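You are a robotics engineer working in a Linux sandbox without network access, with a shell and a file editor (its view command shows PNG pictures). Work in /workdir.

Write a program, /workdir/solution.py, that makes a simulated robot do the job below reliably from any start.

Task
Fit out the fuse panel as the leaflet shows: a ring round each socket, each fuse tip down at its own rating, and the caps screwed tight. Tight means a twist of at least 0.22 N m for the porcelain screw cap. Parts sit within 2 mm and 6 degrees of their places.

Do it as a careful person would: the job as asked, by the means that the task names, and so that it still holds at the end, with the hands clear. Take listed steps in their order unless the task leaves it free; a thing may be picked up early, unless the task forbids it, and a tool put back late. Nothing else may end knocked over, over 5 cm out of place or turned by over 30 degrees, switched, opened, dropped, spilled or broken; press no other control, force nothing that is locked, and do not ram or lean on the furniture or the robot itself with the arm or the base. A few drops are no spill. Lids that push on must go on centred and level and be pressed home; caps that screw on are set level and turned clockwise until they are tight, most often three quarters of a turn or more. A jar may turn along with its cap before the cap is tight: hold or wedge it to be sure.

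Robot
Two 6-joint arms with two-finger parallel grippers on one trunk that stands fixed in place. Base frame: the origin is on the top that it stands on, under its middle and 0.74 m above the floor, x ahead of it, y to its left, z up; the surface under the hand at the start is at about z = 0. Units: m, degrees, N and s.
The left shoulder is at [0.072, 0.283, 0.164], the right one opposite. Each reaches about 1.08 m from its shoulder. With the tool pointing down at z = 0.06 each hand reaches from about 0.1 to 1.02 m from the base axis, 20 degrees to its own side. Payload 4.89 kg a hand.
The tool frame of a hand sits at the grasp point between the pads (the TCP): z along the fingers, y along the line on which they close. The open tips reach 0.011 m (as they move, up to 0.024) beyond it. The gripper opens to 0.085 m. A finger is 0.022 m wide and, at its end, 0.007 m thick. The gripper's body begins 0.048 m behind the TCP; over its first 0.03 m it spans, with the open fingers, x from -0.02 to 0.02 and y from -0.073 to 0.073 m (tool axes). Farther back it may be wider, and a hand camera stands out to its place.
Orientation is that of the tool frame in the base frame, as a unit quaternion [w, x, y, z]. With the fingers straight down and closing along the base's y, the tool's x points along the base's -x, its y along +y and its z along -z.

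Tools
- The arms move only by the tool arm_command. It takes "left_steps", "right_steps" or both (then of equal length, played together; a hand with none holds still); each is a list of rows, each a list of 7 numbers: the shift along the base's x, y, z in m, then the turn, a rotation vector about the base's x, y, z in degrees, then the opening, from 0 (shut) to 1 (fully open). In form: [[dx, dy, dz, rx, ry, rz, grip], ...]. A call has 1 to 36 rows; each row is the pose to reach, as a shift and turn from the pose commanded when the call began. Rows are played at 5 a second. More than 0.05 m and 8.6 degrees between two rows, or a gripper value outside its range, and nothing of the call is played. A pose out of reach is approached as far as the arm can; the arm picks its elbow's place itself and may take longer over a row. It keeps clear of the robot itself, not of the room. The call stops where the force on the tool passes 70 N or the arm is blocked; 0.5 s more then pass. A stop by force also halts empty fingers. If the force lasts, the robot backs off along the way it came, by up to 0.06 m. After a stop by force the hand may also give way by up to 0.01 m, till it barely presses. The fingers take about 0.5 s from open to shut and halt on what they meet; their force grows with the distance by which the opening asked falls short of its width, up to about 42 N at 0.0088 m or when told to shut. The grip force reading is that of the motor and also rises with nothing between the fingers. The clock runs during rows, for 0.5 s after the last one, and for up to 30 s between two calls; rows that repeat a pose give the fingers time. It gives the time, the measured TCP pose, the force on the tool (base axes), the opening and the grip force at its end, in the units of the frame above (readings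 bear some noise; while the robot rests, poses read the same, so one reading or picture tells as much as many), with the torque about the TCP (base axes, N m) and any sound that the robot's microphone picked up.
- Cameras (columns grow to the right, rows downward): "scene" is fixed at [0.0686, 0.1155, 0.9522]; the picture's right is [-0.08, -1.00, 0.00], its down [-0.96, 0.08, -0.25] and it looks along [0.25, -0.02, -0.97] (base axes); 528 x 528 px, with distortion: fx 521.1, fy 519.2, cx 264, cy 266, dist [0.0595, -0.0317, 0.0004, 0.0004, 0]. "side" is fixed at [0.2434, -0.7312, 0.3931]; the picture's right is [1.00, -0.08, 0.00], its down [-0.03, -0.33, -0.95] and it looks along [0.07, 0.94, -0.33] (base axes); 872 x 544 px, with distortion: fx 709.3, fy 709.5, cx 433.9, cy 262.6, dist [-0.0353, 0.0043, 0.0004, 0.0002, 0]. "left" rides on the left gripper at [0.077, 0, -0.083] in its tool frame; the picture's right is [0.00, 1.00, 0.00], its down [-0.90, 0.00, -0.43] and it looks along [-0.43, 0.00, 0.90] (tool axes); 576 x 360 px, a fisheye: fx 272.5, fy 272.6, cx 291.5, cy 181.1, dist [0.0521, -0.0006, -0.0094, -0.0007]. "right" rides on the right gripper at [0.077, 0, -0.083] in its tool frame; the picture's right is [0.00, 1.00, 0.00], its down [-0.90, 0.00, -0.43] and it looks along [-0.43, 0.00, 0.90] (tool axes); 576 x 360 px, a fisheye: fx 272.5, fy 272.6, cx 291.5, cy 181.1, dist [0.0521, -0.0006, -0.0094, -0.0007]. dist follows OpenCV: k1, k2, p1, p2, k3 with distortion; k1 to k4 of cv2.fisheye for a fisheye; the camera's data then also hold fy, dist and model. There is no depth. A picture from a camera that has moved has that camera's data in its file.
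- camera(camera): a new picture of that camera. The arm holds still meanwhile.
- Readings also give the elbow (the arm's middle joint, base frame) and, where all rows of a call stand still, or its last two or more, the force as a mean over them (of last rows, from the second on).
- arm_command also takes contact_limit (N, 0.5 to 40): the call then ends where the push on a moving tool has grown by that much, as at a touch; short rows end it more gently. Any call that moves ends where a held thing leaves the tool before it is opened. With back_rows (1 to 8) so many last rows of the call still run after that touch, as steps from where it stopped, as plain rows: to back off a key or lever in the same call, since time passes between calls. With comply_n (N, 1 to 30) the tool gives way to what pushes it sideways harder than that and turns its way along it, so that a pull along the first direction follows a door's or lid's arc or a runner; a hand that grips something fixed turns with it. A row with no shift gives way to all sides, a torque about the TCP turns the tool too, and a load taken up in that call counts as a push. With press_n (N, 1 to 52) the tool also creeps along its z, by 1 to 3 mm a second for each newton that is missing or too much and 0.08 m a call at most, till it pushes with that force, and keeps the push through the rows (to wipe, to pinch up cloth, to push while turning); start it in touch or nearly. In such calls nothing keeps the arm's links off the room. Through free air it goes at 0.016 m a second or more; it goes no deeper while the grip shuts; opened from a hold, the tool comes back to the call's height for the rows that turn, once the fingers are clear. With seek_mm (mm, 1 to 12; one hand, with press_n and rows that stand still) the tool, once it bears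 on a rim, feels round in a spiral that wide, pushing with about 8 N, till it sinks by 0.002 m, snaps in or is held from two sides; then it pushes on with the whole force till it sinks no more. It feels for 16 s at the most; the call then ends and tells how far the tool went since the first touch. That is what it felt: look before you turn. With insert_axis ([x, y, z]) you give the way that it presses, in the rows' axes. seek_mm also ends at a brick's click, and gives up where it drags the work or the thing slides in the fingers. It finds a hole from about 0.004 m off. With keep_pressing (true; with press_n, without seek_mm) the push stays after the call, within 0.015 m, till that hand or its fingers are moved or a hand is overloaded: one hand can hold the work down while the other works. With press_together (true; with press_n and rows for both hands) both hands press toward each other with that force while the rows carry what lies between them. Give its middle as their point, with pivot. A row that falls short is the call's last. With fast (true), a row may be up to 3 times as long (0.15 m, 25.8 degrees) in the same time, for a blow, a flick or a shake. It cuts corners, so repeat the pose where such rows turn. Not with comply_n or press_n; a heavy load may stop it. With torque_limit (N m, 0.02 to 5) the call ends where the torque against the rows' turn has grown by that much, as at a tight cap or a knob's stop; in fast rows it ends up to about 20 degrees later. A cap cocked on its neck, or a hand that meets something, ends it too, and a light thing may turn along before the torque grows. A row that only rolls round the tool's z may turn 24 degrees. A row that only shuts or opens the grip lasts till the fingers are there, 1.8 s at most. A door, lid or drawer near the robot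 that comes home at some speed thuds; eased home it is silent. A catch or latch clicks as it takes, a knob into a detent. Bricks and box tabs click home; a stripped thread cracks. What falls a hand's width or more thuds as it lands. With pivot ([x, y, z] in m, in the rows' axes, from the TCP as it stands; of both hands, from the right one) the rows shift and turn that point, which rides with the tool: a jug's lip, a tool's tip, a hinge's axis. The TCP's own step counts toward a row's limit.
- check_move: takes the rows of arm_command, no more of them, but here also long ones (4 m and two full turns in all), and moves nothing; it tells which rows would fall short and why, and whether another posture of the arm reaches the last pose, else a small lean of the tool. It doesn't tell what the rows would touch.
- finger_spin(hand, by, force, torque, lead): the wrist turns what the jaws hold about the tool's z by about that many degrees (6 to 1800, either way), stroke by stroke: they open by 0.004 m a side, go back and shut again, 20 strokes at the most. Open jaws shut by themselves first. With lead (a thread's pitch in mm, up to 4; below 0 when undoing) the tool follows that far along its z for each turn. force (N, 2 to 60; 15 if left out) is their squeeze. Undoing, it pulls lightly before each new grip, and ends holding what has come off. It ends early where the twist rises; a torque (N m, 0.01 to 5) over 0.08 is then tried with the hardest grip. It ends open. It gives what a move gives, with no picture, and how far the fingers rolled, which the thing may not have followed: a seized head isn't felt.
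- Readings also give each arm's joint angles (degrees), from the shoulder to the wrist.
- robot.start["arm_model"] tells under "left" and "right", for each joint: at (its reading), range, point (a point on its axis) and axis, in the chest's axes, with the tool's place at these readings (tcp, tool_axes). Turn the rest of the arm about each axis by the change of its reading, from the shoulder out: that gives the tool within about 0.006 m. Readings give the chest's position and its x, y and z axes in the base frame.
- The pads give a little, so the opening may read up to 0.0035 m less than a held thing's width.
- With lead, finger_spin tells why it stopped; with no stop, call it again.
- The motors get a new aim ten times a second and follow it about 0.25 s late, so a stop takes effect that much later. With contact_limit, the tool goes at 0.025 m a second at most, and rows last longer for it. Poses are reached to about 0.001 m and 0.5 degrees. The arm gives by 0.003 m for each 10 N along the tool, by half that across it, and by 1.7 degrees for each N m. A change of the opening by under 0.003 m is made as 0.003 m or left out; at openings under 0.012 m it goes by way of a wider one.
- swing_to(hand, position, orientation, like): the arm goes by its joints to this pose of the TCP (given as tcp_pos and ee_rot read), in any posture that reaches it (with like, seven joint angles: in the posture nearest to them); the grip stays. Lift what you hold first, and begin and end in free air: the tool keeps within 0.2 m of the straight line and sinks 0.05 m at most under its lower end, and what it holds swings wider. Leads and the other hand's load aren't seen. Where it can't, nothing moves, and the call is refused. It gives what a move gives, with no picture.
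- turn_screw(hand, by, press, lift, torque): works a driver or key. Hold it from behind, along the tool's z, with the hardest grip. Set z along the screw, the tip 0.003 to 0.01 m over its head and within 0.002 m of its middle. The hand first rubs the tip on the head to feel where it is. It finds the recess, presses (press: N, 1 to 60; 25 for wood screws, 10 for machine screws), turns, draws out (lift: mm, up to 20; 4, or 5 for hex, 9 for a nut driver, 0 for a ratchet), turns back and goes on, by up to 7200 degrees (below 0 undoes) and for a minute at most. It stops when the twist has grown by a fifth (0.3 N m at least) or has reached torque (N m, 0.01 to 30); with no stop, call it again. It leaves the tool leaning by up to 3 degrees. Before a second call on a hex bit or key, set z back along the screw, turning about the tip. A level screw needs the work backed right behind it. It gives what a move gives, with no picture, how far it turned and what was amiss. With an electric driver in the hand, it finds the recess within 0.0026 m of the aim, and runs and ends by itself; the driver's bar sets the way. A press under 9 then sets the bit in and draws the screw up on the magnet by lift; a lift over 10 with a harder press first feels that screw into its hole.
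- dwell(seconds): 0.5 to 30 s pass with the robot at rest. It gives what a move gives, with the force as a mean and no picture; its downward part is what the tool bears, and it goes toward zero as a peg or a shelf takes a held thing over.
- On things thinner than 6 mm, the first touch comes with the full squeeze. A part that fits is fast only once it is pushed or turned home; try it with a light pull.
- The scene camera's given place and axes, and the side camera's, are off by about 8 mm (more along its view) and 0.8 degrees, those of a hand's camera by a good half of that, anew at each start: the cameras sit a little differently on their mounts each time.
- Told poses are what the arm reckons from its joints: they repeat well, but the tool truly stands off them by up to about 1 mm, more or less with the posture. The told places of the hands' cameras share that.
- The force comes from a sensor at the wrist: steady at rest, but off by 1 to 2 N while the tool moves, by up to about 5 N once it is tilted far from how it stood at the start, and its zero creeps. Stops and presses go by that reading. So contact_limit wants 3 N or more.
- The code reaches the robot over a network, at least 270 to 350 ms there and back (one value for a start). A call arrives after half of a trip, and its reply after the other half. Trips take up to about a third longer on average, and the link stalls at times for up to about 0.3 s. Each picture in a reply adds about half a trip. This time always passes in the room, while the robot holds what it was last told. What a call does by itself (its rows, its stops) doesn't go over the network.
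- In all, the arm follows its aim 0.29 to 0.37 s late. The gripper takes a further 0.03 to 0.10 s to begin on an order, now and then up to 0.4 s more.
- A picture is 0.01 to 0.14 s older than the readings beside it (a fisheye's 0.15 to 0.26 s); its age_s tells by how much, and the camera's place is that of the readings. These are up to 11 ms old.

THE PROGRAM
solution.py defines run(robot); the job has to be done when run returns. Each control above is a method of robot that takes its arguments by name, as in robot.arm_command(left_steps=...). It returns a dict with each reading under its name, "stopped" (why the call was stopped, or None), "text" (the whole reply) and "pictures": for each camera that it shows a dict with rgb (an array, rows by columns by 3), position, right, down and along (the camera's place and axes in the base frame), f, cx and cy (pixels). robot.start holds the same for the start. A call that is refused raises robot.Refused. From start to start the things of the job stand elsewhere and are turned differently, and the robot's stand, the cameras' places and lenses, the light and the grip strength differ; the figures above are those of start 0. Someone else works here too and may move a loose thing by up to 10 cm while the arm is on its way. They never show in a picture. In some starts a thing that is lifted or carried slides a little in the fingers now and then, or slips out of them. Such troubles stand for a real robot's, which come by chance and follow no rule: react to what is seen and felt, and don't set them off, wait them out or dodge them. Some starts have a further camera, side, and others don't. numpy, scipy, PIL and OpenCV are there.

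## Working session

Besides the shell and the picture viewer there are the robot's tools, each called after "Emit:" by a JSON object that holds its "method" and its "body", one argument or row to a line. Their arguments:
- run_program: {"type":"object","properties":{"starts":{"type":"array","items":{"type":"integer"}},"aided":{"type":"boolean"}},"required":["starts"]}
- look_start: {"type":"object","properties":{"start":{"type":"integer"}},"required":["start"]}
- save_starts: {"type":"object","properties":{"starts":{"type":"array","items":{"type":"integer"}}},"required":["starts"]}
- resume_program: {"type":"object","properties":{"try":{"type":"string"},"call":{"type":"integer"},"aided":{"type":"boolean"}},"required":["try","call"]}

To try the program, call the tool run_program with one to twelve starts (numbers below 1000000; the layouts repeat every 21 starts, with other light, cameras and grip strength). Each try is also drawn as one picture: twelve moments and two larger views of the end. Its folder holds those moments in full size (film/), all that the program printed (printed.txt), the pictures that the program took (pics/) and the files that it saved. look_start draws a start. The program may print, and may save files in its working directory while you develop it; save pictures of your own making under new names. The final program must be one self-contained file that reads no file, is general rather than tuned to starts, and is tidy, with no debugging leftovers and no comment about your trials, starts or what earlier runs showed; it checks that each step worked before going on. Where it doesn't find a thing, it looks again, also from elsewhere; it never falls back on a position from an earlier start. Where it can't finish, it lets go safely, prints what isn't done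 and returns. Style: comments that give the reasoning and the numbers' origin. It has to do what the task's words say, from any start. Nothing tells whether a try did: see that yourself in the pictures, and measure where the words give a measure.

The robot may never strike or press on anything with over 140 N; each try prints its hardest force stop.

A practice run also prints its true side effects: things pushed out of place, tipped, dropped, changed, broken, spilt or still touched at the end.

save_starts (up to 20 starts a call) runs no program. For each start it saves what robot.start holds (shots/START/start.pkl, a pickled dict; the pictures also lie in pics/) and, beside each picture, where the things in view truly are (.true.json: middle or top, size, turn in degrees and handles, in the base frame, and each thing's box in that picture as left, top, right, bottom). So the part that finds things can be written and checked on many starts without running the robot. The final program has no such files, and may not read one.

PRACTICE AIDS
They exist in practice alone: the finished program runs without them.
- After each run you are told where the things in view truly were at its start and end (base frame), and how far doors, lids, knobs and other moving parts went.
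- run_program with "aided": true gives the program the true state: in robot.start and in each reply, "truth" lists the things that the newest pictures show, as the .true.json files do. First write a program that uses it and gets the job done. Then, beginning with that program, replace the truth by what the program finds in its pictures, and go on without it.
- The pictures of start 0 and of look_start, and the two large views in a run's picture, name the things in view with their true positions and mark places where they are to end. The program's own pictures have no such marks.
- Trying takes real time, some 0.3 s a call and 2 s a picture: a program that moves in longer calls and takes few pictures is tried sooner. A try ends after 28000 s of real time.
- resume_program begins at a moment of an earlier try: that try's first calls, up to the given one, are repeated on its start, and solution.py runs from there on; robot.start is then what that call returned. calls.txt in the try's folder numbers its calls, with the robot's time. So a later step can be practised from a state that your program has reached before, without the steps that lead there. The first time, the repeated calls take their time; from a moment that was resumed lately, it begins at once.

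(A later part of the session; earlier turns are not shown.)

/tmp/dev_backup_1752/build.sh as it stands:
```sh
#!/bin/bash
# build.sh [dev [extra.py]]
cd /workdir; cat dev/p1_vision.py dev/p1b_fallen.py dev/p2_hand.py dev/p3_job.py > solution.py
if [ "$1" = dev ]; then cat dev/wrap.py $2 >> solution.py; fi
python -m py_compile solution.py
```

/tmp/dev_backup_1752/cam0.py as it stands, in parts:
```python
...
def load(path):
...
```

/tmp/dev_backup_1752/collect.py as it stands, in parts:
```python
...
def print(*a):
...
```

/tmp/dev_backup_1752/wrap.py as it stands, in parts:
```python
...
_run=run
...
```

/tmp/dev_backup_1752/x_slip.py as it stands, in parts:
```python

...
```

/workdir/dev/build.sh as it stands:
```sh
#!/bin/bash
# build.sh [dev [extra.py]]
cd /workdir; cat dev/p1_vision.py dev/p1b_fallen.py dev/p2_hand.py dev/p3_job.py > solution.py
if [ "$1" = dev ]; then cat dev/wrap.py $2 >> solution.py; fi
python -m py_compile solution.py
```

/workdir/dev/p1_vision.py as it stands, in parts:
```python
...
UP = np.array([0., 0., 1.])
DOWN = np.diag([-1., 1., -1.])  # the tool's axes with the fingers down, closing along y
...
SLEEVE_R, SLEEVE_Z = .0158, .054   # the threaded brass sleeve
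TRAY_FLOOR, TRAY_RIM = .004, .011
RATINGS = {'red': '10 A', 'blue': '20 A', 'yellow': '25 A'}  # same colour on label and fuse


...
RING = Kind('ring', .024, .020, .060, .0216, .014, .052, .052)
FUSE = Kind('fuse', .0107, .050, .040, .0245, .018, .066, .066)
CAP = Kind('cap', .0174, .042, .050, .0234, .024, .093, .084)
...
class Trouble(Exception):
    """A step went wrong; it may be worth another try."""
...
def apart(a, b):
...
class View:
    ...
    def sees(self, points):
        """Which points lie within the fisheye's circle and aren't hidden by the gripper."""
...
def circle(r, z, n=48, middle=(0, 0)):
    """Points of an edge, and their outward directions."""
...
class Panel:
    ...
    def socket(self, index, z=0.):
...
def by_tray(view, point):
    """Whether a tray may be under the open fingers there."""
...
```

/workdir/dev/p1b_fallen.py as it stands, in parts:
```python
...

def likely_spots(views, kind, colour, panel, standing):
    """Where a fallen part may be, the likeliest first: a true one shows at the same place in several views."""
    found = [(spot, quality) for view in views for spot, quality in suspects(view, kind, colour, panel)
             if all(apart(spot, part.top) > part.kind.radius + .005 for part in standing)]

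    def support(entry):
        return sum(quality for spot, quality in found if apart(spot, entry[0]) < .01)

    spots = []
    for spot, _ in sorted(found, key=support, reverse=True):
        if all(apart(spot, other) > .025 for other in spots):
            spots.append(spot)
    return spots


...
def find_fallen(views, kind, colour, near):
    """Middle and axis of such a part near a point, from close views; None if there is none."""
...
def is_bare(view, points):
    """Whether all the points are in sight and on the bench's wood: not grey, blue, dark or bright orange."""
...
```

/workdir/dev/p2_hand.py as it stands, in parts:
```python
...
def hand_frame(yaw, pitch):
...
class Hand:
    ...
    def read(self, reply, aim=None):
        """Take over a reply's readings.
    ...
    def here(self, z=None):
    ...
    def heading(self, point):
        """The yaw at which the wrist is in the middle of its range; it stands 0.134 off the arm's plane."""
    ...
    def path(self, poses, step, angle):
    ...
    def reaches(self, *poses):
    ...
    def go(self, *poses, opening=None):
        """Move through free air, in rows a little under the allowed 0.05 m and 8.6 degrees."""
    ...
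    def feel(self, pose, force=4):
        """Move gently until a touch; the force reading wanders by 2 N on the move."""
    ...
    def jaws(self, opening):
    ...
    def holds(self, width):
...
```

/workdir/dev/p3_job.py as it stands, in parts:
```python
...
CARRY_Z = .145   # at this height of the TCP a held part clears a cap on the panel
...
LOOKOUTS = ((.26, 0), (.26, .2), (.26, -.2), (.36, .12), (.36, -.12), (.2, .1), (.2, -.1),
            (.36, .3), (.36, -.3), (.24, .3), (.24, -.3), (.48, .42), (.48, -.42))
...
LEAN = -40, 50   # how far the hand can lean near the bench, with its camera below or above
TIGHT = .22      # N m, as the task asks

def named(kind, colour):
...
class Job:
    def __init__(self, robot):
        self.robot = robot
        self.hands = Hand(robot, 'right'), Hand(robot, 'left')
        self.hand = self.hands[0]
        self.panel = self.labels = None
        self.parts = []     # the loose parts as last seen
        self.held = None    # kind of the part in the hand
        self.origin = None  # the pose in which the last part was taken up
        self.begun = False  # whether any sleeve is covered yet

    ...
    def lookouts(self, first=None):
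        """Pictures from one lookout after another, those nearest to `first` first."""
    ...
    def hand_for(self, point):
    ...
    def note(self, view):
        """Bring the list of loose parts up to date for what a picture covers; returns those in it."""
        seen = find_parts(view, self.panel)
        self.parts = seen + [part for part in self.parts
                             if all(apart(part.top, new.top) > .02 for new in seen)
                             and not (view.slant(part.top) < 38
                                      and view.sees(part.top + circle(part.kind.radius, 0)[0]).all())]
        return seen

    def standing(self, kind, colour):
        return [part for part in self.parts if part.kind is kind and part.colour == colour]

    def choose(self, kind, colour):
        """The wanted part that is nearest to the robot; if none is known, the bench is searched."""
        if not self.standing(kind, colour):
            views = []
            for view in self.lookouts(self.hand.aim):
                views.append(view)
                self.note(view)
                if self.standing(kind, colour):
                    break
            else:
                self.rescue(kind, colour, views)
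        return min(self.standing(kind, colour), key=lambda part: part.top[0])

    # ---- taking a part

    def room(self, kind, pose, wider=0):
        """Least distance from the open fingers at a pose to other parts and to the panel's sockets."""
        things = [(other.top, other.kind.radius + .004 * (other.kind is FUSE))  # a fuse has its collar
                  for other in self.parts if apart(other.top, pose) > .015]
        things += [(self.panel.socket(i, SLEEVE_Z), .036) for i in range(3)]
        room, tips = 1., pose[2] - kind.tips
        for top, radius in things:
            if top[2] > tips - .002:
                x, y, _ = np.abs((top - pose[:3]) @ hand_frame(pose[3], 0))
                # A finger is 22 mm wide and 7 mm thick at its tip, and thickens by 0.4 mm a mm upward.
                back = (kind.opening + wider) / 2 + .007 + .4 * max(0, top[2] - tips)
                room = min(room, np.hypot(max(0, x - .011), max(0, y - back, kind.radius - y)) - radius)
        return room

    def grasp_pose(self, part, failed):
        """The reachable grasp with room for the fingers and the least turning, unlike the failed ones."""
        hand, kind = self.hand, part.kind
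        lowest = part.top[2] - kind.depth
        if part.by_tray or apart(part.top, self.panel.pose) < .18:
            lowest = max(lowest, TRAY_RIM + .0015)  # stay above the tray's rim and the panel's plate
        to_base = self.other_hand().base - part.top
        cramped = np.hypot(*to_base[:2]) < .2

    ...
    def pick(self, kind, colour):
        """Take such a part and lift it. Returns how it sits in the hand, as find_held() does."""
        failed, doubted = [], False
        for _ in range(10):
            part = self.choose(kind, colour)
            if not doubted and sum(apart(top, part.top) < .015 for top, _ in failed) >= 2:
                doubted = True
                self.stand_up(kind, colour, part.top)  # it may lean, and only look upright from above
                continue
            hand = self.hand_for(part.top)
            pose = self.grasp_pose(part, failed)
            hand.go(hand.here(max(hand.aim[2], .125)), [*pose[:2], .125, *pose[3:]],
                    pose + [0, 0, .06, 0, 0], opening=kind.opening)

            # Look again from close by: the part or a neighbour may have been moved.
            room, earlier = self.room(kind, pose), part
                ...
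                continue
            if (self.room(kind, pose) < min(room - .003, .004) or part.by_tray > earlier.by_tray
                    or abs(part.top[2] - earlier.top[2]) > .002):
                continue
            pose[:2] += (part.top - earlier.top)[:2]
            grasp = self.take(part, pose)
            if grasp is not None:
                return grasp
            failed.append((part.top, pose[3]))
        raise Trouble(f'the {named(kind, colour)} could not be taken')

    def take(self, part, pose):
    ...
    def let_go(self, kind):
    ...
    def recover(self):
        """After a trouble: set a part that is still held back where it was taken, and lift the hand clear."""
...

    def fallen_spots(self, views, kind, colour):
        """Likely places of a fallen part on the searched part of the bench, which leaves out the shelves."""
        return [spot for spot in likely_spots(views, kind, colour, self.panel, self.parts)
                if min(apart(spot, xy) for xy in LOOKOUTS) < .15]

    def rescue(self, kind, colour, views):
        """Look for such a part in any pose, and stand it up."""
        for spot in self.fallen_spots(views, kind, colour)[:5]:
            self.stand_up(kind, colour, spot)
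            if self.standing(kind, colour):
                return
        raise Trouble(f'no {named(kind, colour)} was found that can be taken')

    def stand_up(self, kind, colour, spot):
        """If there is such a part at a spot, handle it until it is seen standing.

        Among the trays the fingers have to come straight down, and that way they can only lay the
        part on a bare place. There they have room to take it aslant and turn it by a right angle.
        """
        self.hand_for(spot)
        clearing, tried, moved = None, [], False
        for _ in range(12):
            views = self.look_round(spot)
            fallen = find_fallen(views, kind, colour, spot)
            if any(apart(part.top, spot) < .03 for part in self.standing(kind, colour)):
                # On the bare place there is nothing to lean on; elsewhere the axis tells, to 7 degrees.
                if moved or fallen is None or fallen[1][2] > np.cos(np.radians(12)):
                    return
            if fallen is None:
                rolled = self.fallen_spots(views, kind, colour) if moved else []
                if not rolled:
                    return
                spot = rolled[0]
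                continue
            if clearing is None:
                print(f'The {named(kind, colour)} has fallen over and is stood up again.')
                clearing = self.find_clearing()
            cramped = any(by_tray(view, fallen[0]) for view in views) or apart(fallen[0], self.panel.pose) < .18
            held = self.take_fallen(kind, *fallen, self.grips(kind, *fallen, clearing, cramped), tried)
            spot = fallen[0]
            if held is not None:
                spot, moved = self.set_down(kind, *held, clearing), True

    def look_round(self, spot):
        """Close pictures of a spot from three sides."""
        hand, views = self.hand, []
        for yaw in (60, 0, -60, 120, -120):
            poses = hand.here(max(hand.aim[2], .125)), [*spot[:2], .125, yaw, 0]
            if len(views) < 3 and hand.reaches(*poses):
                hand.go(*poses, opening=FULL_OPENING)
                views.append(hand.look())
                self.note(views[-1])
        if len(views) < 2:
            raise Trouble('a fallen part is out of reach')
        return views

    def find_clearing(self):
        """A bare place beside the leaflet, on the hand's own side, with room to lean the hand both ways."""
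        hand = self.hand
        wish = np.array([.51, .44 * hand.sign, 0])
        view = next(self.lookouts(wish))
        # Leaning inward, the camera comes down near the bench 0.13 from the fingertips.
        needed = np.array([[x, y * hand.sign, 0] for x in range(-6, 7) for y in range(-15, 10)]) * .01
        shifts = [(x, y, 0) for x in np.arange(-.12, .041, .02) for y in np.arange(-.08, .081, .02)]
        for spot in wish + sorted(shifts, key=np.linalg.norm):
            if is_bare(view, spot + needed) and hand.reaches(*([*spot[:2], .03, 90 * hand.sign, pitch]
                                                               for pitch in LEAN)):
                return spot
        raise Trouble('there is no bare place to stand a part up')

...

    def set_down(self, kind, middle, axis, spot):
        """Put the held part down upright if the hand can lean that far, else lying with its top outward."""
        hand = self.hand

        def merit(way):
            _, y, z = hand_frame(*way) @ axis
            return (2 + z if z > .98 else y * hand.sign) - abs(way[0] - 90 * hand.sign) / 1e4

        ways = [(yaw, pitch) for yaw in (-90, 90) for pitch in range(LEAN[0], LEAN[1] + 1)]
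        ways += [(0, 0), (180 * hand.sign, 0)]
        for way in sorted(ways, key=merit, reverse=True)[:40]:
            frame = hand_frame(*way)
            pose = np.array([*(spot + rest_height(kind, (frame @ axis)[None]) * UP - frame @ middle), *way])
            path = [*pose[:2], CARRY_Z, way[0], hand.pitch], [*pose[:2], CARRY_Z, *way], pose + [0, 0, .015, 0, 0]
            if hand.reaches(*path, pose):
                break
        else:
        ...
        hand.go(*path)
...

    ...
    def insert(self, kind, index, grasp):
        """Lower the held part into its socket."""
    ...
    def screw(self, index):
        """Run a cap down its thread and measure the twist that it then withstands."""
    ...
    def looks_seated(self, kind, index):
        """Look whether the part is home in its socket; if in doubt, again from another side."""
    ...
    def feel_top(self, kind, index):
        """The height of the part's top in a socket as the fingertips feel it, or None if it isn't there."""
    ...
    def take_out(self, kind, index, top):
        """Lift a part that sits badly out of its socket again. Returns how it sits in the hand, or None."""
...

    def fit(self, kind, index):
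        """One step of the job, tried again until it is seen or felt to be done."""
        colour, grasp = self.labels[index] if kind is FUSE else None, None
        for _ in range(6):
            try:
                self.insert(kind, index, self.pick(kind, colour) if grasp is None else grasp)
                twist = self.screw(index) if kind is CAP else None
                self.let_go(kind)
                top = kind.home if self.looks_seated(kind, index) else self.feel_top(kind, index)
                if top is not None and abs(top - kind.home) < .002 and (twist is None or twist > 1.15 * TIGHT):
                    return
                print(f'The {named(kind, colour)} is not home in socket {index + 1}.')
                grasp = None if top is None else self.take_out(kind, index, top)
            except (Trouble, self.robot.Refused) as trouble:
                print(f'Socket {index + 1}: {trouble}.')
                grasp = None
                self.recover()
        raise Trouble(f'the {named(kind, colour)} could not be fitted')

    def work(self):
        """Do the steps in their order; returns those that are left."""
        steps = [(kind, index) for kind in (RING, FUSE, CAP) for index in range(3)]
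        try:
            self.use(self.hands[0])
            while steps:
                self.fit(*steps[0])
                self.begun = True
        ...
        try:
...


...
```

```bash
cd /workdir && sed -n "/^663 /,/^811 /p" runs/021_start4/notes.txt | grep -v "check \|# note\|camera\|fold>" | cut -c1-170 | head -90 | awk 'NR>4'; python - <<'EOF'
import sys; sys.path.insert(0,'/workdir/dev')
import pickle,numpy as np
L=pickle.load(open('/workdir/runs/021_start4/log.pkl','rb')); last=None
for e in L:
    for t in e['truth'] or []:
        if 'leaflet' in t['name'] and e['n']>430: print(e['n'],np.round(t['centre'],3),end='; ')
EOF
```

```text
667 t1193 l set_down>let_go>go [509.6 429.4 128.1] yaw 90 gap 47.6 F [0.9, 1.0, 0.7] Mz 0.08    
668 t1195 l stand_up>set_down>go [510.7 429.6 128.1] yaw 90 gap 47.6 F [-1.0, -0.6, 0.5] Mz -0.01    
670 t1198 l stand_up>look_round>go [509.7 440.  124.5] yaw 60 gap 85.2 F [0.4, -0.8, 1.1] Mz -0.01    
673 t1202 l stand_up>look_round>go [509.6 439.9 125. ] yaw -0 gap 85.2 F [-0.9, -1.1, 0.1] Mz 0.0    
676 t1206 l stand_up>look_round>go [510.2 440.4 124.8] yaw -60 gap 85.2 F [-0.2, -1.3, 0.1] Mz 0.0    
   # find_fallen [516.1 463.   22.7] axis [ 0.11  0.05 -0.99]
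679 t1212 l g>take_fallen>go [516.1 462.9  78.3] yaw 22 gap 51.2 F [-0.9, -0.7, 0.8] Mz -0.01    
680 t1214 l g>take_fallen>feel [516.3 463.   37.9] yaw 22 gap 51.2 F [-0.7, -0.6, 1.1] Mz 0.01 {'contact_limit': 4}   
681 t1216 l g>take_fallen>jaws [516.3 463.   38.1] yaw 22 gap 34.8 F [-0.9, 0.3, 1.2] Mz 0.0    
682 t1218 l g>take_fallen>go [513.3 461.6 144.9] yaw 22 gap 34.8 F [0.0, -0.5, -0.6] Mz -0.01    
   # take_fallen [ -0.2   0.  -15.4] axis [ 0.12 -0.   -0.99]
684 t1223 l stand_up>set_down>go [509.8 429.7  52.8] yaw 90 gap 34.8 F [0.6, 1.0, 2.0] Mz 0.06    
685 t1225 l stand_up>set_down>feel [510.2 430.   40. ] yaw 90 gap 34.8 F [0.8, 1.4, 3.5] Mz 0.05 {'contact_limit': 3} stopped in row 5 (left hand): the force on the tool 
686 t1226 l stand_up>set_down>jaws [510.3 430.   39.9] yaw 90 gap 39.6 F [0.5, 1.1, 1.7] Mz 0.03    
687 t1228 r rescue>stand_up>set_down [-172.3 -746.8  624. ] yaw -145 gap 36.8 F [-0.9, 0.5, -0.4] Mz 0.02 {'seconds': 1}   
688 t1230 l set_down>let_go>jaws [510.3 430.   39.9] yaw 90 gap 47.6 F [0.5, 0.9, 2.1] Mz 0.03    
689 t1231 l set_down>let_go>go [509.8 430.1 128.5] yaw 90 gap 47.6 F [1.1, 1.3, 1.1] Mz 0.09    
690 t1234 l stand_up>set_down>go [510.1 429.8 127.8] yaw 90 gap 47.6 F [-1.1, -0.6, 1.1] Mz -0.01    
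692 t1236 l stand_up>look_round>go [509.8 440.4 125.5] yaw 60 gap 85.2 F [-0.9, -0.7, 0.8] Mz -0.01    
695 t1240 l stand_up>look_round>go [509.8 439.6 125.2] yaw 0 gap 85.2 F [-0.9, -0.5, 1.1] Mz -0.01    
698 t1245 l stand_up>look_round>go [509.8 439.6 125. ] yaw -60 gap 85.2 F [-0.6, -0.4, 0.4] Mz -0.01    
   # find_fallen [510.6 455.5  22.4] axis [ 0.08  0.03 -1.  ]
701 t1250 l g>take_fallen>go [510.5 455.7  77.3] yaw 20 gap 51.2 F [-0.3, -0.6, 1.4] Mz 0.0    
702 t1253 l g>take_fallen>feel [510.5 455.8  38. ] yaw 20 gap 51.2 F [-0.4, -0.2, 1.0] Mz 0.0 {'contact_limit': 4}   
703 t1255 l g>take_fallen>jaws [510.5 455.8  37.9] yaw 20 gap 34.8 F [-0.3, -0.5, 1.3] Mz -0.01    
704 t1256 l g>take_fallen>go [508.8 454.8 143.3] yaw 20 gap 0.0 F [-0.4, -0.5, 0.7] Mz -0.02  stopped in row 5 (left hand): the held thing left the tool;   
705 t1258 l fit>recover>go [508.5 454.6 145.1] yaw 20 gap 40.0 F [-0.2, -1.0, 0.1] Mz 0.0    
707 t1261 l choose>lookouts>go [479.  420.3 239.7] yaw 63 gap 84.8 F [-0.4, -0.7, 0.9] Mz -0.01    
710 t1265 l choose>lookouts>go [359.7 299.7 239.7] yaw 45 gap 84.8 F [0.0, -0.4, 0.5] Mz 0.0    
713 t1268 l choose>lookouts>go [240.5 299.7 239.7] yaw 45 gap 84.8 F [-0.8, -1.0, 0.6] Mz -0.01    
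716 t1271 l choose>lookouts>go [260.1 200.3 240.1] yaw 30 gap 84.8 F [-0.4, -0.3, 0.5] Mz 0.0    
719 t1275 l choose>lookouts>go [360.4 119.9 240.1] yaw 18 gap 84.8 F [-0.8, 0.2, 0.5] Mz -0.01    
722 t1278 l choose>lookouts>go [199.9 100.1 240.4] yaw 15 gap 84.8 F [-0.4, -0.4, -0.2] Mz -0.01    
725 t1282 l choose>lookouts>go [259.8  -0.3 239.7] yaw -0 gap 84.8 F [-0.7, 0.1, 0.5] Mz -0.01    
728 t1285 l choose>lookouts>go [ 360.1 -120.2  240.1] yaw -18 gap 84.8 F [-0.4, -0.4, 0.8] Mz -0.01    
731 t1289 l choose>lookouts>go [ 199.9 -100.2  240.1] yaw -15 gap 84.8 F [0.2, -0.9, 0.1] Mz -0.01    
734 t1292 l choose>lookouts>go [ 260.6 -199.8  240.4] yaw -30 gap 84.8 F [-1.0, 0.2, 0.4] Mz -0.01    
737 t1296 l choose>lookouts>go [ 360.2 -299.6  240.3] yaw -45 gap 84.8 F [0.0, -0.2, 0.9] Mz -0.01    
740 t1300 l choose>lookouts>go [ 239.7 -300.4  240.3] yaw -45 gap 84.8 F [-0.1, -0.8, 0.3] Mz -0.01    
   # likely_spots [471.6 468.2] [358.5 -13.1] [391.8  94.1] [ 435.3 -592. ] [149.5 523.7] [476.2  78.4] [661.  323.9] [ 520.9 -196.4]
744 t1310 l stand_up>look_round>go [471.3 468.6 124.1] yaw 60 gap 84.8 F [-0.8, -0.9, 0.4] Mz 0.0    
747 t1314 l stand_up>look_round>go [471.9 468.3 125.3] yaw 0 gap 84.8 F [-0.4, -0.5, 0.4] Mz 0.0    
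750 t1318 l stand_up>look_round>go [471.9 468.2 125.1] yaw -60 gap 84.8 F [-0.8, -0.6, 0.8] Mz 0.0    
   # find_fallen [472.5 468.   17.7] axis [ 0.94 -0.35 -0.02]
753 t1324 l find_clearing>lookouts>go [480.  419.7 240.3] yaw 63 gap 84.8 F [-0.3, 0.1, -0.1] Mz -0.01    
   # find_clearing [0.53 0.36 0.  ]
757 t1330 l g>take_fallen>go [471.9 468.3  73.1] yaw -21 gap 50.8 F [-0.5, -0.7, 1.0] Mz -0.01    
758 t1332 l g>take_fallen>feel [472.5 468.4  33.1] yaw -21 gap 50.8 F [-0.1, -0.7, 1.8] Mz 0.0 {'contact_limit': 4}   
759 t1334 l g>take_fallen>jaws [472.6 468.3  33.4] yaw -21 gap 34.8 F [-0.2, 0.5, 0.8] Mz 0.0    
760 t1336 l g>take_fallen>go [472.  468.2 145. ] yaw -21 gap 34.8 F [-0.4, 0.0, -0.3] Mz -0.01    
   # take_fallen [  0.   -0.  -15.7] axis [ 1.   -0.   -0.02]
762 t1342 l stand_up>set_down>go [530.  359.5  47.8] yaw 90 gap 34.8 F [-0.6, -0.3, 0.0] Mz 0.0    
763 t1344 l stand_up>set_down>feel [530.  359.5  33.7] yaw 90 gap 34.8 F [0.1, -0.8, 2.0] Mz 0.0 {'contact_limit': 3} stopped in row 5 (left hand): the force on the tool 
764 t1345 l stand_up>set_down>jaws [530.  359.5  33.6] yaw 90 gap 40.0 F [-0.4, -0.9, 0.8] Mz 0.0    
765 t1347 r rescue>stand_up>set_down [-172.3 -746.8  624. ] yaw -145 gap 36.8 F [-1.3, 1.3, -0.4] Mz 0.02 {'seconds': 1}   
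766 t1348 l set_down>let_go>jaws [530.  359.5  33.6] yaw 90 gap 48.0 F [-0.3, -0.9, 1.0] Mz 0.0    
767 t1350 l set_down>let_go>go [530.  359.6 128. ] yaw 90 gap 48.0 F [-0.2, -0.8, 0.1] Mz -0.01    
768 t1351 l stand_up>set_down>go [530.1 359.8 127.8] yaw 90 gap 48.0 F [-1.1, -0.7, 0.9] Mz 0.0    
770 t1354 l stand_up>look_round>go [529.7 359.6 124.4] yaw 60 gap 84.8 F [-0.1, -0.5, 0.3] Mz 0.01    
773 t1358 l stand_up>look_round>go [530.5 360.  124.7] yaw -0 gap 84.8 F [-0.2, -1.3, 0.9] Mz -0.01    
776 t1362 l stand_up>look_round>go [530.4 360.  124.5] yaw -60 gap 84.8 F [0.0, -0.1, 1.1] Mz 0.0    
   # find_fallen [532.8 358.8  18.2] axis [ 0.03  1.   -0.04]
779 t1370 l g>take_fallen>go [533.  376.7  72.7] yaw 88 gap 50.8 F [-1.4, -0.5, 0.9] Mz 0.12    
780 t1373 l g>take_fallen>feel [533.6 376.9  32.6] yaw 88 gap 50.8 F [-1.7, -0.6, 0.7] Mz 0.15 {'contact_limit': 4}   
781 t1374 l g>take_fallen>jaws [533.6 377.   32.6] yaw 89 gap 34.5 F [-1.6, -0.8, 1.0] Mz 0.14    
782 t1376 l g>take_fallen>go [533.3 376.8 145.5] yaw 89 gap 34.5 F [-1.7, -1.0, -0.1] Mz 0.14    
   # take_fallen [ -0.6   0.  -23.2] axis [ 0.67 -0.    0.74]
784 t1381 l stand_up>set_down>go [530.1 345.7  54.4] yaw 90 gap 34.5 F [0.0, 1.2, 2.0] Mz -0.03    
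785 t1382 l stand_up>set_down>feel [530.2 345.6  54.2] yaw 90 gap 34.5 F [0.3, 0.6, 2.0] Mz 0.01 {'contact_limit': 3} stopped in row 2 (left hand): the force on the tool 
786 t1384 l stand_up>set_down>jaws [530.2 345.6  54.2] yaw 90 gap 39.6 F [1.0, 0.4, 2.1] Mz 0.08    
787 t1386 r rescue>stand_up>set_down [-172.3 -746.8  624. ] yaw -145 gap 36.8 F [-1.7, 1.3, 0.0] Mz 0.02 {'seconds': 1}   
788 t1387 l set_down>let_go>jaws [530.2 345.3  54.5] yaw 90 gap 47.6 F [0.2, 1.1, 2.1] Mz 0.02    
789 t1389 l set_down>let_go>go [529.6 345.5 127.9] yaw 90 gap 47.6 F [1.2, 1.0, 1.6] Mz 0.11    
790 t1392 l stand_up>set_down>go [530.4 345.3 128. ] yaw 90 gap 47.6 F [-0.4, -0.8, 0.5] Mz 0.0    
792 t1394 l stand_up>look_round>go [530.  360.2 124.8] yaw 60 gap 85.2 F [-0.7, -1.2, 0.5] Mz 0.0    
795 t1398 l stand_up>look_round>go [529.9 360.1 124.4] yaw -0 gap 85.2 F [-0.4, -1.2, 0.4] Mz -0.01    
798 t1402 l stand_up>look_round>go [529.8 360.1 125.1] yaw -60 gap 85.2 F [-0.7, -0.6, 1.3] Mz 0.0    
   # find_fallen [530.9 362.   21.8] axis [-0.05 -0.02  1.  ]
801 t1407 l pick2>pick>go [530.1 361.9 101.6] yaw -20 gap 50.4 F [0.1, -0.7, 0.9] Mz -0.01    
803 t1409 l pick>take>go [529.8 361.5  77.8] yaw -20 gap 50.4 F [-0.1, -0.8, 0.8] Mz 0.01    
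   # stands_at ok
805 t1412 l pick>take>feel [529.8 361.6  41.3] yaw -20 gap 50.4 F [-0.7, -1.3, 1.0] Mz 0.0 {'contact_limit': 5}   
   # find_held cap [0.2 0.  0.7 0.2] same
807 t1414 l pick>take>jaws [529.8 361.6  41.4] yaw -20 gap 34.8 F [-0.4, -1.3, 1.7] Mz 0.01    
808 t1416 l pick>take>go [529.8 361.7 145.5] yaw -20 gap 34.8 F [-0.2, -0.5, -0.1] Mz 0.0    
810 t1420 l insert>bring>go [208.7  -0.4 144.5] yaw 19 gap 34.8 F [-0.6, 0.2, 0.5] Mz 0.0    
431 [0.562 0.008 0.133]; 434 [0.562 0.008 0.133]; 437 [0.562 0.008 0.133]; 441 [0.562 0.008 0.133]; 444 [0.562 0.008 0.133]; 447 [0.562 0.008 0.133]; 453 [0.562 0.008 0.133]; 459 [0.562 0.008 0.133]; 462 [0.562 0.008 0.133]; 465 [0.562 0.008 0.133]; 480 [0.562 0.008 0.133]; 483 [0.562 0.008 0.133]; 486 [0.562 0.008 0.133]; 489 [0.562 0.008 0.133]; 492 [0.562 0.008 0.133]; 495 [0.562 0.008 0.133]; 498 [0.562 0.008 0.133]; 501 [0.562 0.008 0.133]; 507 [0.562 0.008 0.133]; 517 [0.562 0.008 0.133]; 520 [0.562 0.008 0.133]; 523 [0.562 0.008 0.133]; 589 [0.562 0.008 0.133]; 595 [0.562 0.008 0.133]; 598 [0.562 0.008 0.133]; 601 [0.562 0.008 0.133]; 604 [0.562 0.008 0.133]; 607 [0.562 0.008 0.133]; 610 [0.562 0.008 0.133]; 613 [0.562 0.008 0.133]; 616 [0.562 0.008 0.133]; 711 [0.562 0.008 0.133]; 717 [0.562 0.008 0.133]; 720 [0.562 0.008 0.133]; 723 [0.562 0.008 0.133]; 726 [0.562 0.008 0.133]; 729 [0.562 0.008 0.133]; 732 [0.562 0.008 0.133]; 735 [0.562 0.008 0.133]; 738 [0.562 0.008 0.133]; 811 [0.578 0.001 0.133]; 820 [0.578 0.001 0.133]; 
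```

```bash
cd /workdir && python - <<'EOF'
def sub(path, old, new):
    s=open(path).read(); assert s.count(old)==1,(path,old[:60],s.count(old)); open(path,'w').write(s.replace(old,new))
def block(path,a,b,new):
    s=open(path).read(); i=s.index(a); j=s.index(b,i); open(path,'w').write(s[:i]+new+s[j:])
V,F,H,J=[f'dev/{n}.py' for n in('p1_vision','p1b_fallen','p2_hand','p3_job')]
sub(V,'''TRAY_FLOOR, TRAY_RIM = .004, .011
''','''TRAY_FLOOR, TRAY_RIM = .004, .011
COLLAR_R, COLLAR_Z = .0147, .028   # the holder in which a fuse stands on its tray
''')
sub(F,'''def likely_spots(views, kind, colour, panel, standing):''','''def fits_among(parts, kind, middle):
    """Whether such a part can have its middle there without reaching into one of these standing ones."""
    return all(apart(middle, part.top) > part.kind.radius + min(kind.radius, kind.height / 2) - .003
               for part in parts)


def likely_spots(views, kind, colour, panel, standing):''')
sub(F,'''             if all(apart(spot, part.top) > part.kind.radius + .005 for part in standing)]''','''             if fits_among(standing, kind, spot)]''')

sub(J,'''        self.held = None    # kind of the part in the hand
''','''        self.collars = {}   # where each fuse stood on its tray
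        self.mishaps = []   # where a part may have been dropped or tipped over
        self.held = None    # kind of the part in the hand
''')
sub(J,'''                                      and view.sees(part.top + circle(part.kind.radius, 0)[0]).all())]
        return seen
''','''                                      and view.sees(part.top + circle(part.kind.radius, 0)[0]).all())]
        self.collars.update({part.colour: part.top for part in seen if part.top[2] > FUSE.height + .002})
        return seen
''')
block(J,'    def choose(','    # ---- taking a part','''    def choose(self, kind, colour, doubted):
        """The wanted part that is nearest to the robot; if none is known, the bench is searched.

        At the doubted places, what seems to stand there from afar has not held up close by.
        """
        if not self.standing(kind, colour):
            views = []
            for view in self.lookouts(self.hand.aim):
                views.append(view)
                self.note(view)
                self.parts = [part for part in self.parts if all(apart(part.top, top) > .015 for top in doubted)]
                if self.standing(kind, colour):
                    break
            else:
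                self.rescue(kind, colour, views)
        return min(self.standing(kind, colour), key=lambda part: part.top[0])

''')
block(J,'    def room(','    def grasp_pose(','''    def room(self, kind, pose, opening=None):
        """Least distance from the open fingers at a pose to other parts, collars and the panel's sockets."""
        things = [(part.top, COLLAR_R if part.kind is FUSE else part.kind.radius) for part in self.parts]
        things += [(np.array([*top[:2], COLLAR_Z]), COLLAR_R) for top in self.collars.values()]
        things += [(self.panel.socket(i, SLEEVE_Z), .036) for i in range(3)]
        room, tips = 1., pose[2] - kind.tips
        for top, radius in things:
            if top[2] > tips - .002 and apart(top, pose) > .015:
                x, y, _ = np.abs((top - pose[:3]) @ hand_frame(pose[3], 0))
                # A finger is 22 mm wide and 7 mm thick at its tip, and thickens by 0.4 mm a mm upward.
                back = (opening or kind.opening) / 2 + .007 + .4 * max(0, top[2] - tips)
                room = min(room, np.hypot(max(0, x - .011), max(0, y - back, kind.radius - y)) - radius)
        return room

''')
sub(J,'''        failed, doubted = [], False
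        for _ in range(10):
            part = self.choose(kind, colour)
            if not doubted and sum(apart(top, part.top) < .015 for top, _ in failed) >= 2:
                doubted = True
''','''        failed, doubted = [], []
        for _ in range(12):
            part = self.choose(kind, colour, doubted)
            if (sum(apart(top, part.top) < .015 for top, _ in failed) >= 2
                    and all(apart(top, part.top) > .015 for top in doubted)):
                doubted.append(part.top)
''')
sub(J,'''            failed.append((part.top, pose[3]))
        raise''','''            failed.append((part.top, pose[3]))
            self.mishaps.append(part.top)
        raise''')
sub(J,'''        hand = self.hand
        if self.held and hand.gap > .01:
''','''        hand = self.hand
        if self.held:
            self.mishaps += [self.origin, hand.pos]
        if self.held and hand.gap > .01:
''')
block(J,'    def fallen_spots(','    def rescue(','''    def fallen_spots(self, views, kind, colour):
        """Likely places of a fallen part, those near a mishap first; none on the shelves or beyond the search."""
        spots = [spot for spot in likely_spots(views, kind, colour, self.panel, self.parts)
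                 if min(apart(spot, xy) for xy in LOOKOUTS) < .15]
        return sorted(spots, key=lambda spot: all(apart(spot, place) > .12 for place in self.mishaps))

''')
block(J,'    def stand_up(','    def look_round(','''    def stand_up(self, kind, colour, spot):
        """If there is such a part at a spot, handle it until it is seen standing or no grip is left.

        Among the trays the fingers have to come straight down, and that way they can only lay the
        part on a bare place. There they have room to take it aslant and turn it by a right angle.
        """
        self.hand_for(spot)
        clearing, tried, moved = None, [], False
        for _ in range(14):
            views = self.look_round(spot)
            fallen = find_fallen(views, kind, colour, spot)
            alike = [part for part in self.standing(kind, colour) if apart(part.top, spot) < .03]
            # On the bare place there is nothing to lean on; elsewhere the axis tells, to 7 degrees.
            if alike and (moved or fallen is None or fallen[1][2] > np.cos(np.radians(12))):
                return
            if fallen is None or not fits_among(set(self.parts) - set(alike), kind, fallen[0]):
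                rolled = self.fallen_spots(views, kind, colour) if moved else []
                if not rolled:
                    return
                spot = rolled[0]
                continue
            spot, axis = fallen
            if clearing is None:
                print(f'The {named(kind, colour)} has fallen over and is stood up again.')
                clearing = self.find_clearing(spot)
            cramped = any(by_tray(view, spot) for view in views) or apart(spot, self.panel.pose) < .18
            for name, pose, width in self.grips(kind, spot, axis, clearing, cramped):
                fresh = not any(name == other and apart(spot, at) < .01 for other, at in tried)
                if fresh and self.hand.reaches(*self.way_down(pose), pose):
                    break
            else:
                return
            held = self.take_fallen(kind, spot, axis, pose, width)
            if held is None:
                tried.append((name, spot))
            else:
                spot, moved = self.set_down(kind, *held, clearing), True

''')
block(J,'    def find_clearing(','    def set_down(','''    def find_clearing(self, fallen):
        """A bare place beside the leaflet, on the hand's own side, with room to lean the hand both ways."""
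        hand = self.hand
        wish = np.array([.51, .44 * hand.sign, 0])
        view = next(self.lookouts(wish))
        # Leaning inward, the camera and the wrist reach over 0.22 of the bench.
        needed = np.array([[x, y * hand.sign, 0] for x in range(-6, 7) for y in range(-22, 10)]) * .01
        shifts = [(x, y * hand.sign, 0) for x in range(-8, 5, 2) for y in range(0, 15, 2)]
        for spot in wish + .01 * np.array(sorted(shifts, key=np.linalg.norm)):
            points = np.array([point for point in spot + needed if apart(point, fallen) > .06])
            if is_bare(view, points) and hand.reaches(*([*spot[:2], .03, 90 * hand.sign, lean] for lean in LEAN)):
                return spot
        raise Trouble('there is no bare place to stand a part up')

    def grips(self, kind, middle, axis, clearing, cramped):
        """Ways to take a fallen part, the most promising first: their names, poses and widths."""
        hand, grips = self.hand, []
        along = np.degrees(np.arctan2(axis[1], axis[0]))
        # From this grip, the turn takes a top that points down to outward, and one that points outward up.
        if apart(middle, clearing) < .05 and max(axis[1] * hand.sign, -axis[2]) > .87:
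            yaw = along if axis[2] > -.87 else 90 * hand.sign
            tips = np.array([*middle[:2], max(kind.radius, middle[2] - .004)])
            pose = np.array([*(tips + hand_frame(yaw, LEAN[1]) @ UP * kind.tips), yaw, LEAN[1]])
            grips.append((-1, 'aslant', pose, kind.width))
        # Across the part or, where something is in the way there, by its ends or off its middle.
        ways = (0, 0), (90, 0), (0, .01), (0, -.01), (0, .018), (0, -.017)
        floors = (TRAY_RIM + .0005, .003) if cramped else (.003,)
        for rank, (turned, shift) in enumerate(ways):
            width = kind.height if turned and abs(axis[2]) < .4 else kind.width
            # A steep fuse is taken near its upper end, as its lower one may be in a collar.
            x, y, z = middle + axis * (shift + .012 * axis[2] * (kind is FUSE))
            for deeper, tips in enumerate(sorted({max(z - .008, floor) for floor in floors}, reverse=True)):
                for yaw in along + turned + np.arange(-360, 361, 180):
                    pose = np.array([x, y, tips + kind.tips, yaw, 0])
                    cost = rank / 2 + 1.5 * deeper + 400 * max(0, .004 - self.room(kind, pose, width + PLAY))
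                    cost += (1 - np.cos(np.radians(yaw))) * (3 if x > .4 else .1)  # the camera, off the leaflet
                    if abs(yaw - hand.heading(middle)) < 155:
                        grips.append((cost, (turned, shift, deeper), pose, width))
        return [grip[1:] for grip in sorted(grips, key=lambda grip: grip[0])]

    def way_down(self, pose):
        """Up, across and down to just above a pose."""
        above = self.hand.here(max(self.hand.aim[2], CARRY_Z))
        return above, [*pose[:2], CARRY_Z, *pose[3:]], pose + [0, 0, .04, 0, 0]

    def take_fallen(self, kind, middle, axis, pose, width):
        """Try a grip. Gives the part's middle and axis in the hand, or None."""
        hand = self.hand
        hand.go(*self.way_down(pose), opening=width + PLAY)
        hand.feel(pose)
        if hand.stopped:  # a finger rests on something; that will do if it is hardly short
            hand.go(hand.here(hand.aim[2] + .0015))
        if hand.pos[2] < pose[2] + .008:
            hand.jaws(0)
            if hand.holds(width):
                self.held, self.origin, frame = kind, pose, hand.tool @ DOWN
                # The pads centre the part and square it up.
                held_axis = axis @ frame * ([1, 0, 1] if width == kind.width else [0, 1, 0])
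                held = (middle - hand.pos) @ frame * [1, 0, 1], held_axis / np.linalg.norm(held_axis)
                out = hand.here() + [*(.025 * (axis * np.sign(axis[2]) if abs(axis[2]) > .7 else UP)), 0, 0]
                hand.go(out, [*out[:2], CARRY_Z, *out[3:]])
                if hand.holds(width):
                    return held
                self.held = None
            hand.jaws(width + PLAY)
        hand.go(hand.here(CARRY_Z), [*hand.aim[:2], CARRY_Z, hand.yaw, 0])
        return None

''')
sub(J,'''TIGHT = .22 ''','''PLAY = .013      # how much wider than a fallen part the fingers open; it is found to 2 mm
TIGHT = .22 ''')
block(J,'    def fit(','    def work(','''    def fit(self, kind, index):
        """One step of the job, tried again until it is seen or felt to be done."""
        colour = self.labels[index] if kind is FUSE else None
        grasp, fell_in = None, False
        for _ in range(7):
            try:
                twist = 0.
                if not fell_in:
                    self.insert(kind, index, self.pick(kind, colour) if grasp is None else grasp)
                    if kind is CAP:
                        twist = self.screw(index)
                    self.let_go(kind)
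                top = kind.home if self.looks_seated(kind, index) else self.feel_top(kind, index)
                if top is not None and abs(top - kind.home) < .002 and (kind is not CAP or twist > 1.15 * TIGHT):
                    return
                print(f'The {named(kind, colour)} is not home in socket {index + 1}.')
                grasp, fell_in = None if top is None else self.take_out(kind, index, top), False
            except (Trouble, self.robot.Refused) as trouble:
                print(f'Socket {index + 1}: {trouble}.')
                # What was lost right over its socket may lie in it, so that is looked at first.
                over = apart(self.hand.pos, self.panel.socket(index)) < .02
                grasp, fell_in = None, over and not fell_in and not self.hand.holds(kind.width)
                self.recover()
        raise Trouble(f'the {named(kind, colour)} could not be fitted')

''')
EOF
cat > dev/x_mid.py <<'EOF'

def experiment(robot):
    "The whole job, but some parts are let fall on purpose on the way to, or over, their socket."
    rng=np.random.default_rng(int(robot.start['pictures']['left']['rgb'].sum())%100000)
    plan={k:[rng.random()<.4 for _ in range(3)] for k in (RING,FUSE,CAP)}
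    bring=Job.bring; fit=Job.fit; st={}
    def fit2(self,kind,index): st['drop']=plan[kind][index]; return fit(self,kind,index)
    def bring2(self,kind,index,grasp):
        if not st.pop('drop',0): return bring(self,kind,index,grasp)
        h=self.hand; share=min(1,rng.uniform(.3,1.25))
        if share==1: bring(self,kind,index,grasp)
        else: h.go([*(h.aim+(self.panel.socket(index)-h.aim)*share)[:2],CARRY_Z,h.yaw,0])
        h.jaws(.085); h.jaws(0); note('DROP',kind.name,index,round(share,2)); raise Trouble('test drop %s at %.2f'%(kind.name,share))
    Job.bring=bring2; Job.fit=fit2
    try: _run(robot)
    finally: Job.bring=bring; Job.fit=fit
EOF
dev/build.sh dev dev/x_slip.py; awk 'length>118' dev/p[123]*.py
```

```text
(no output)
```

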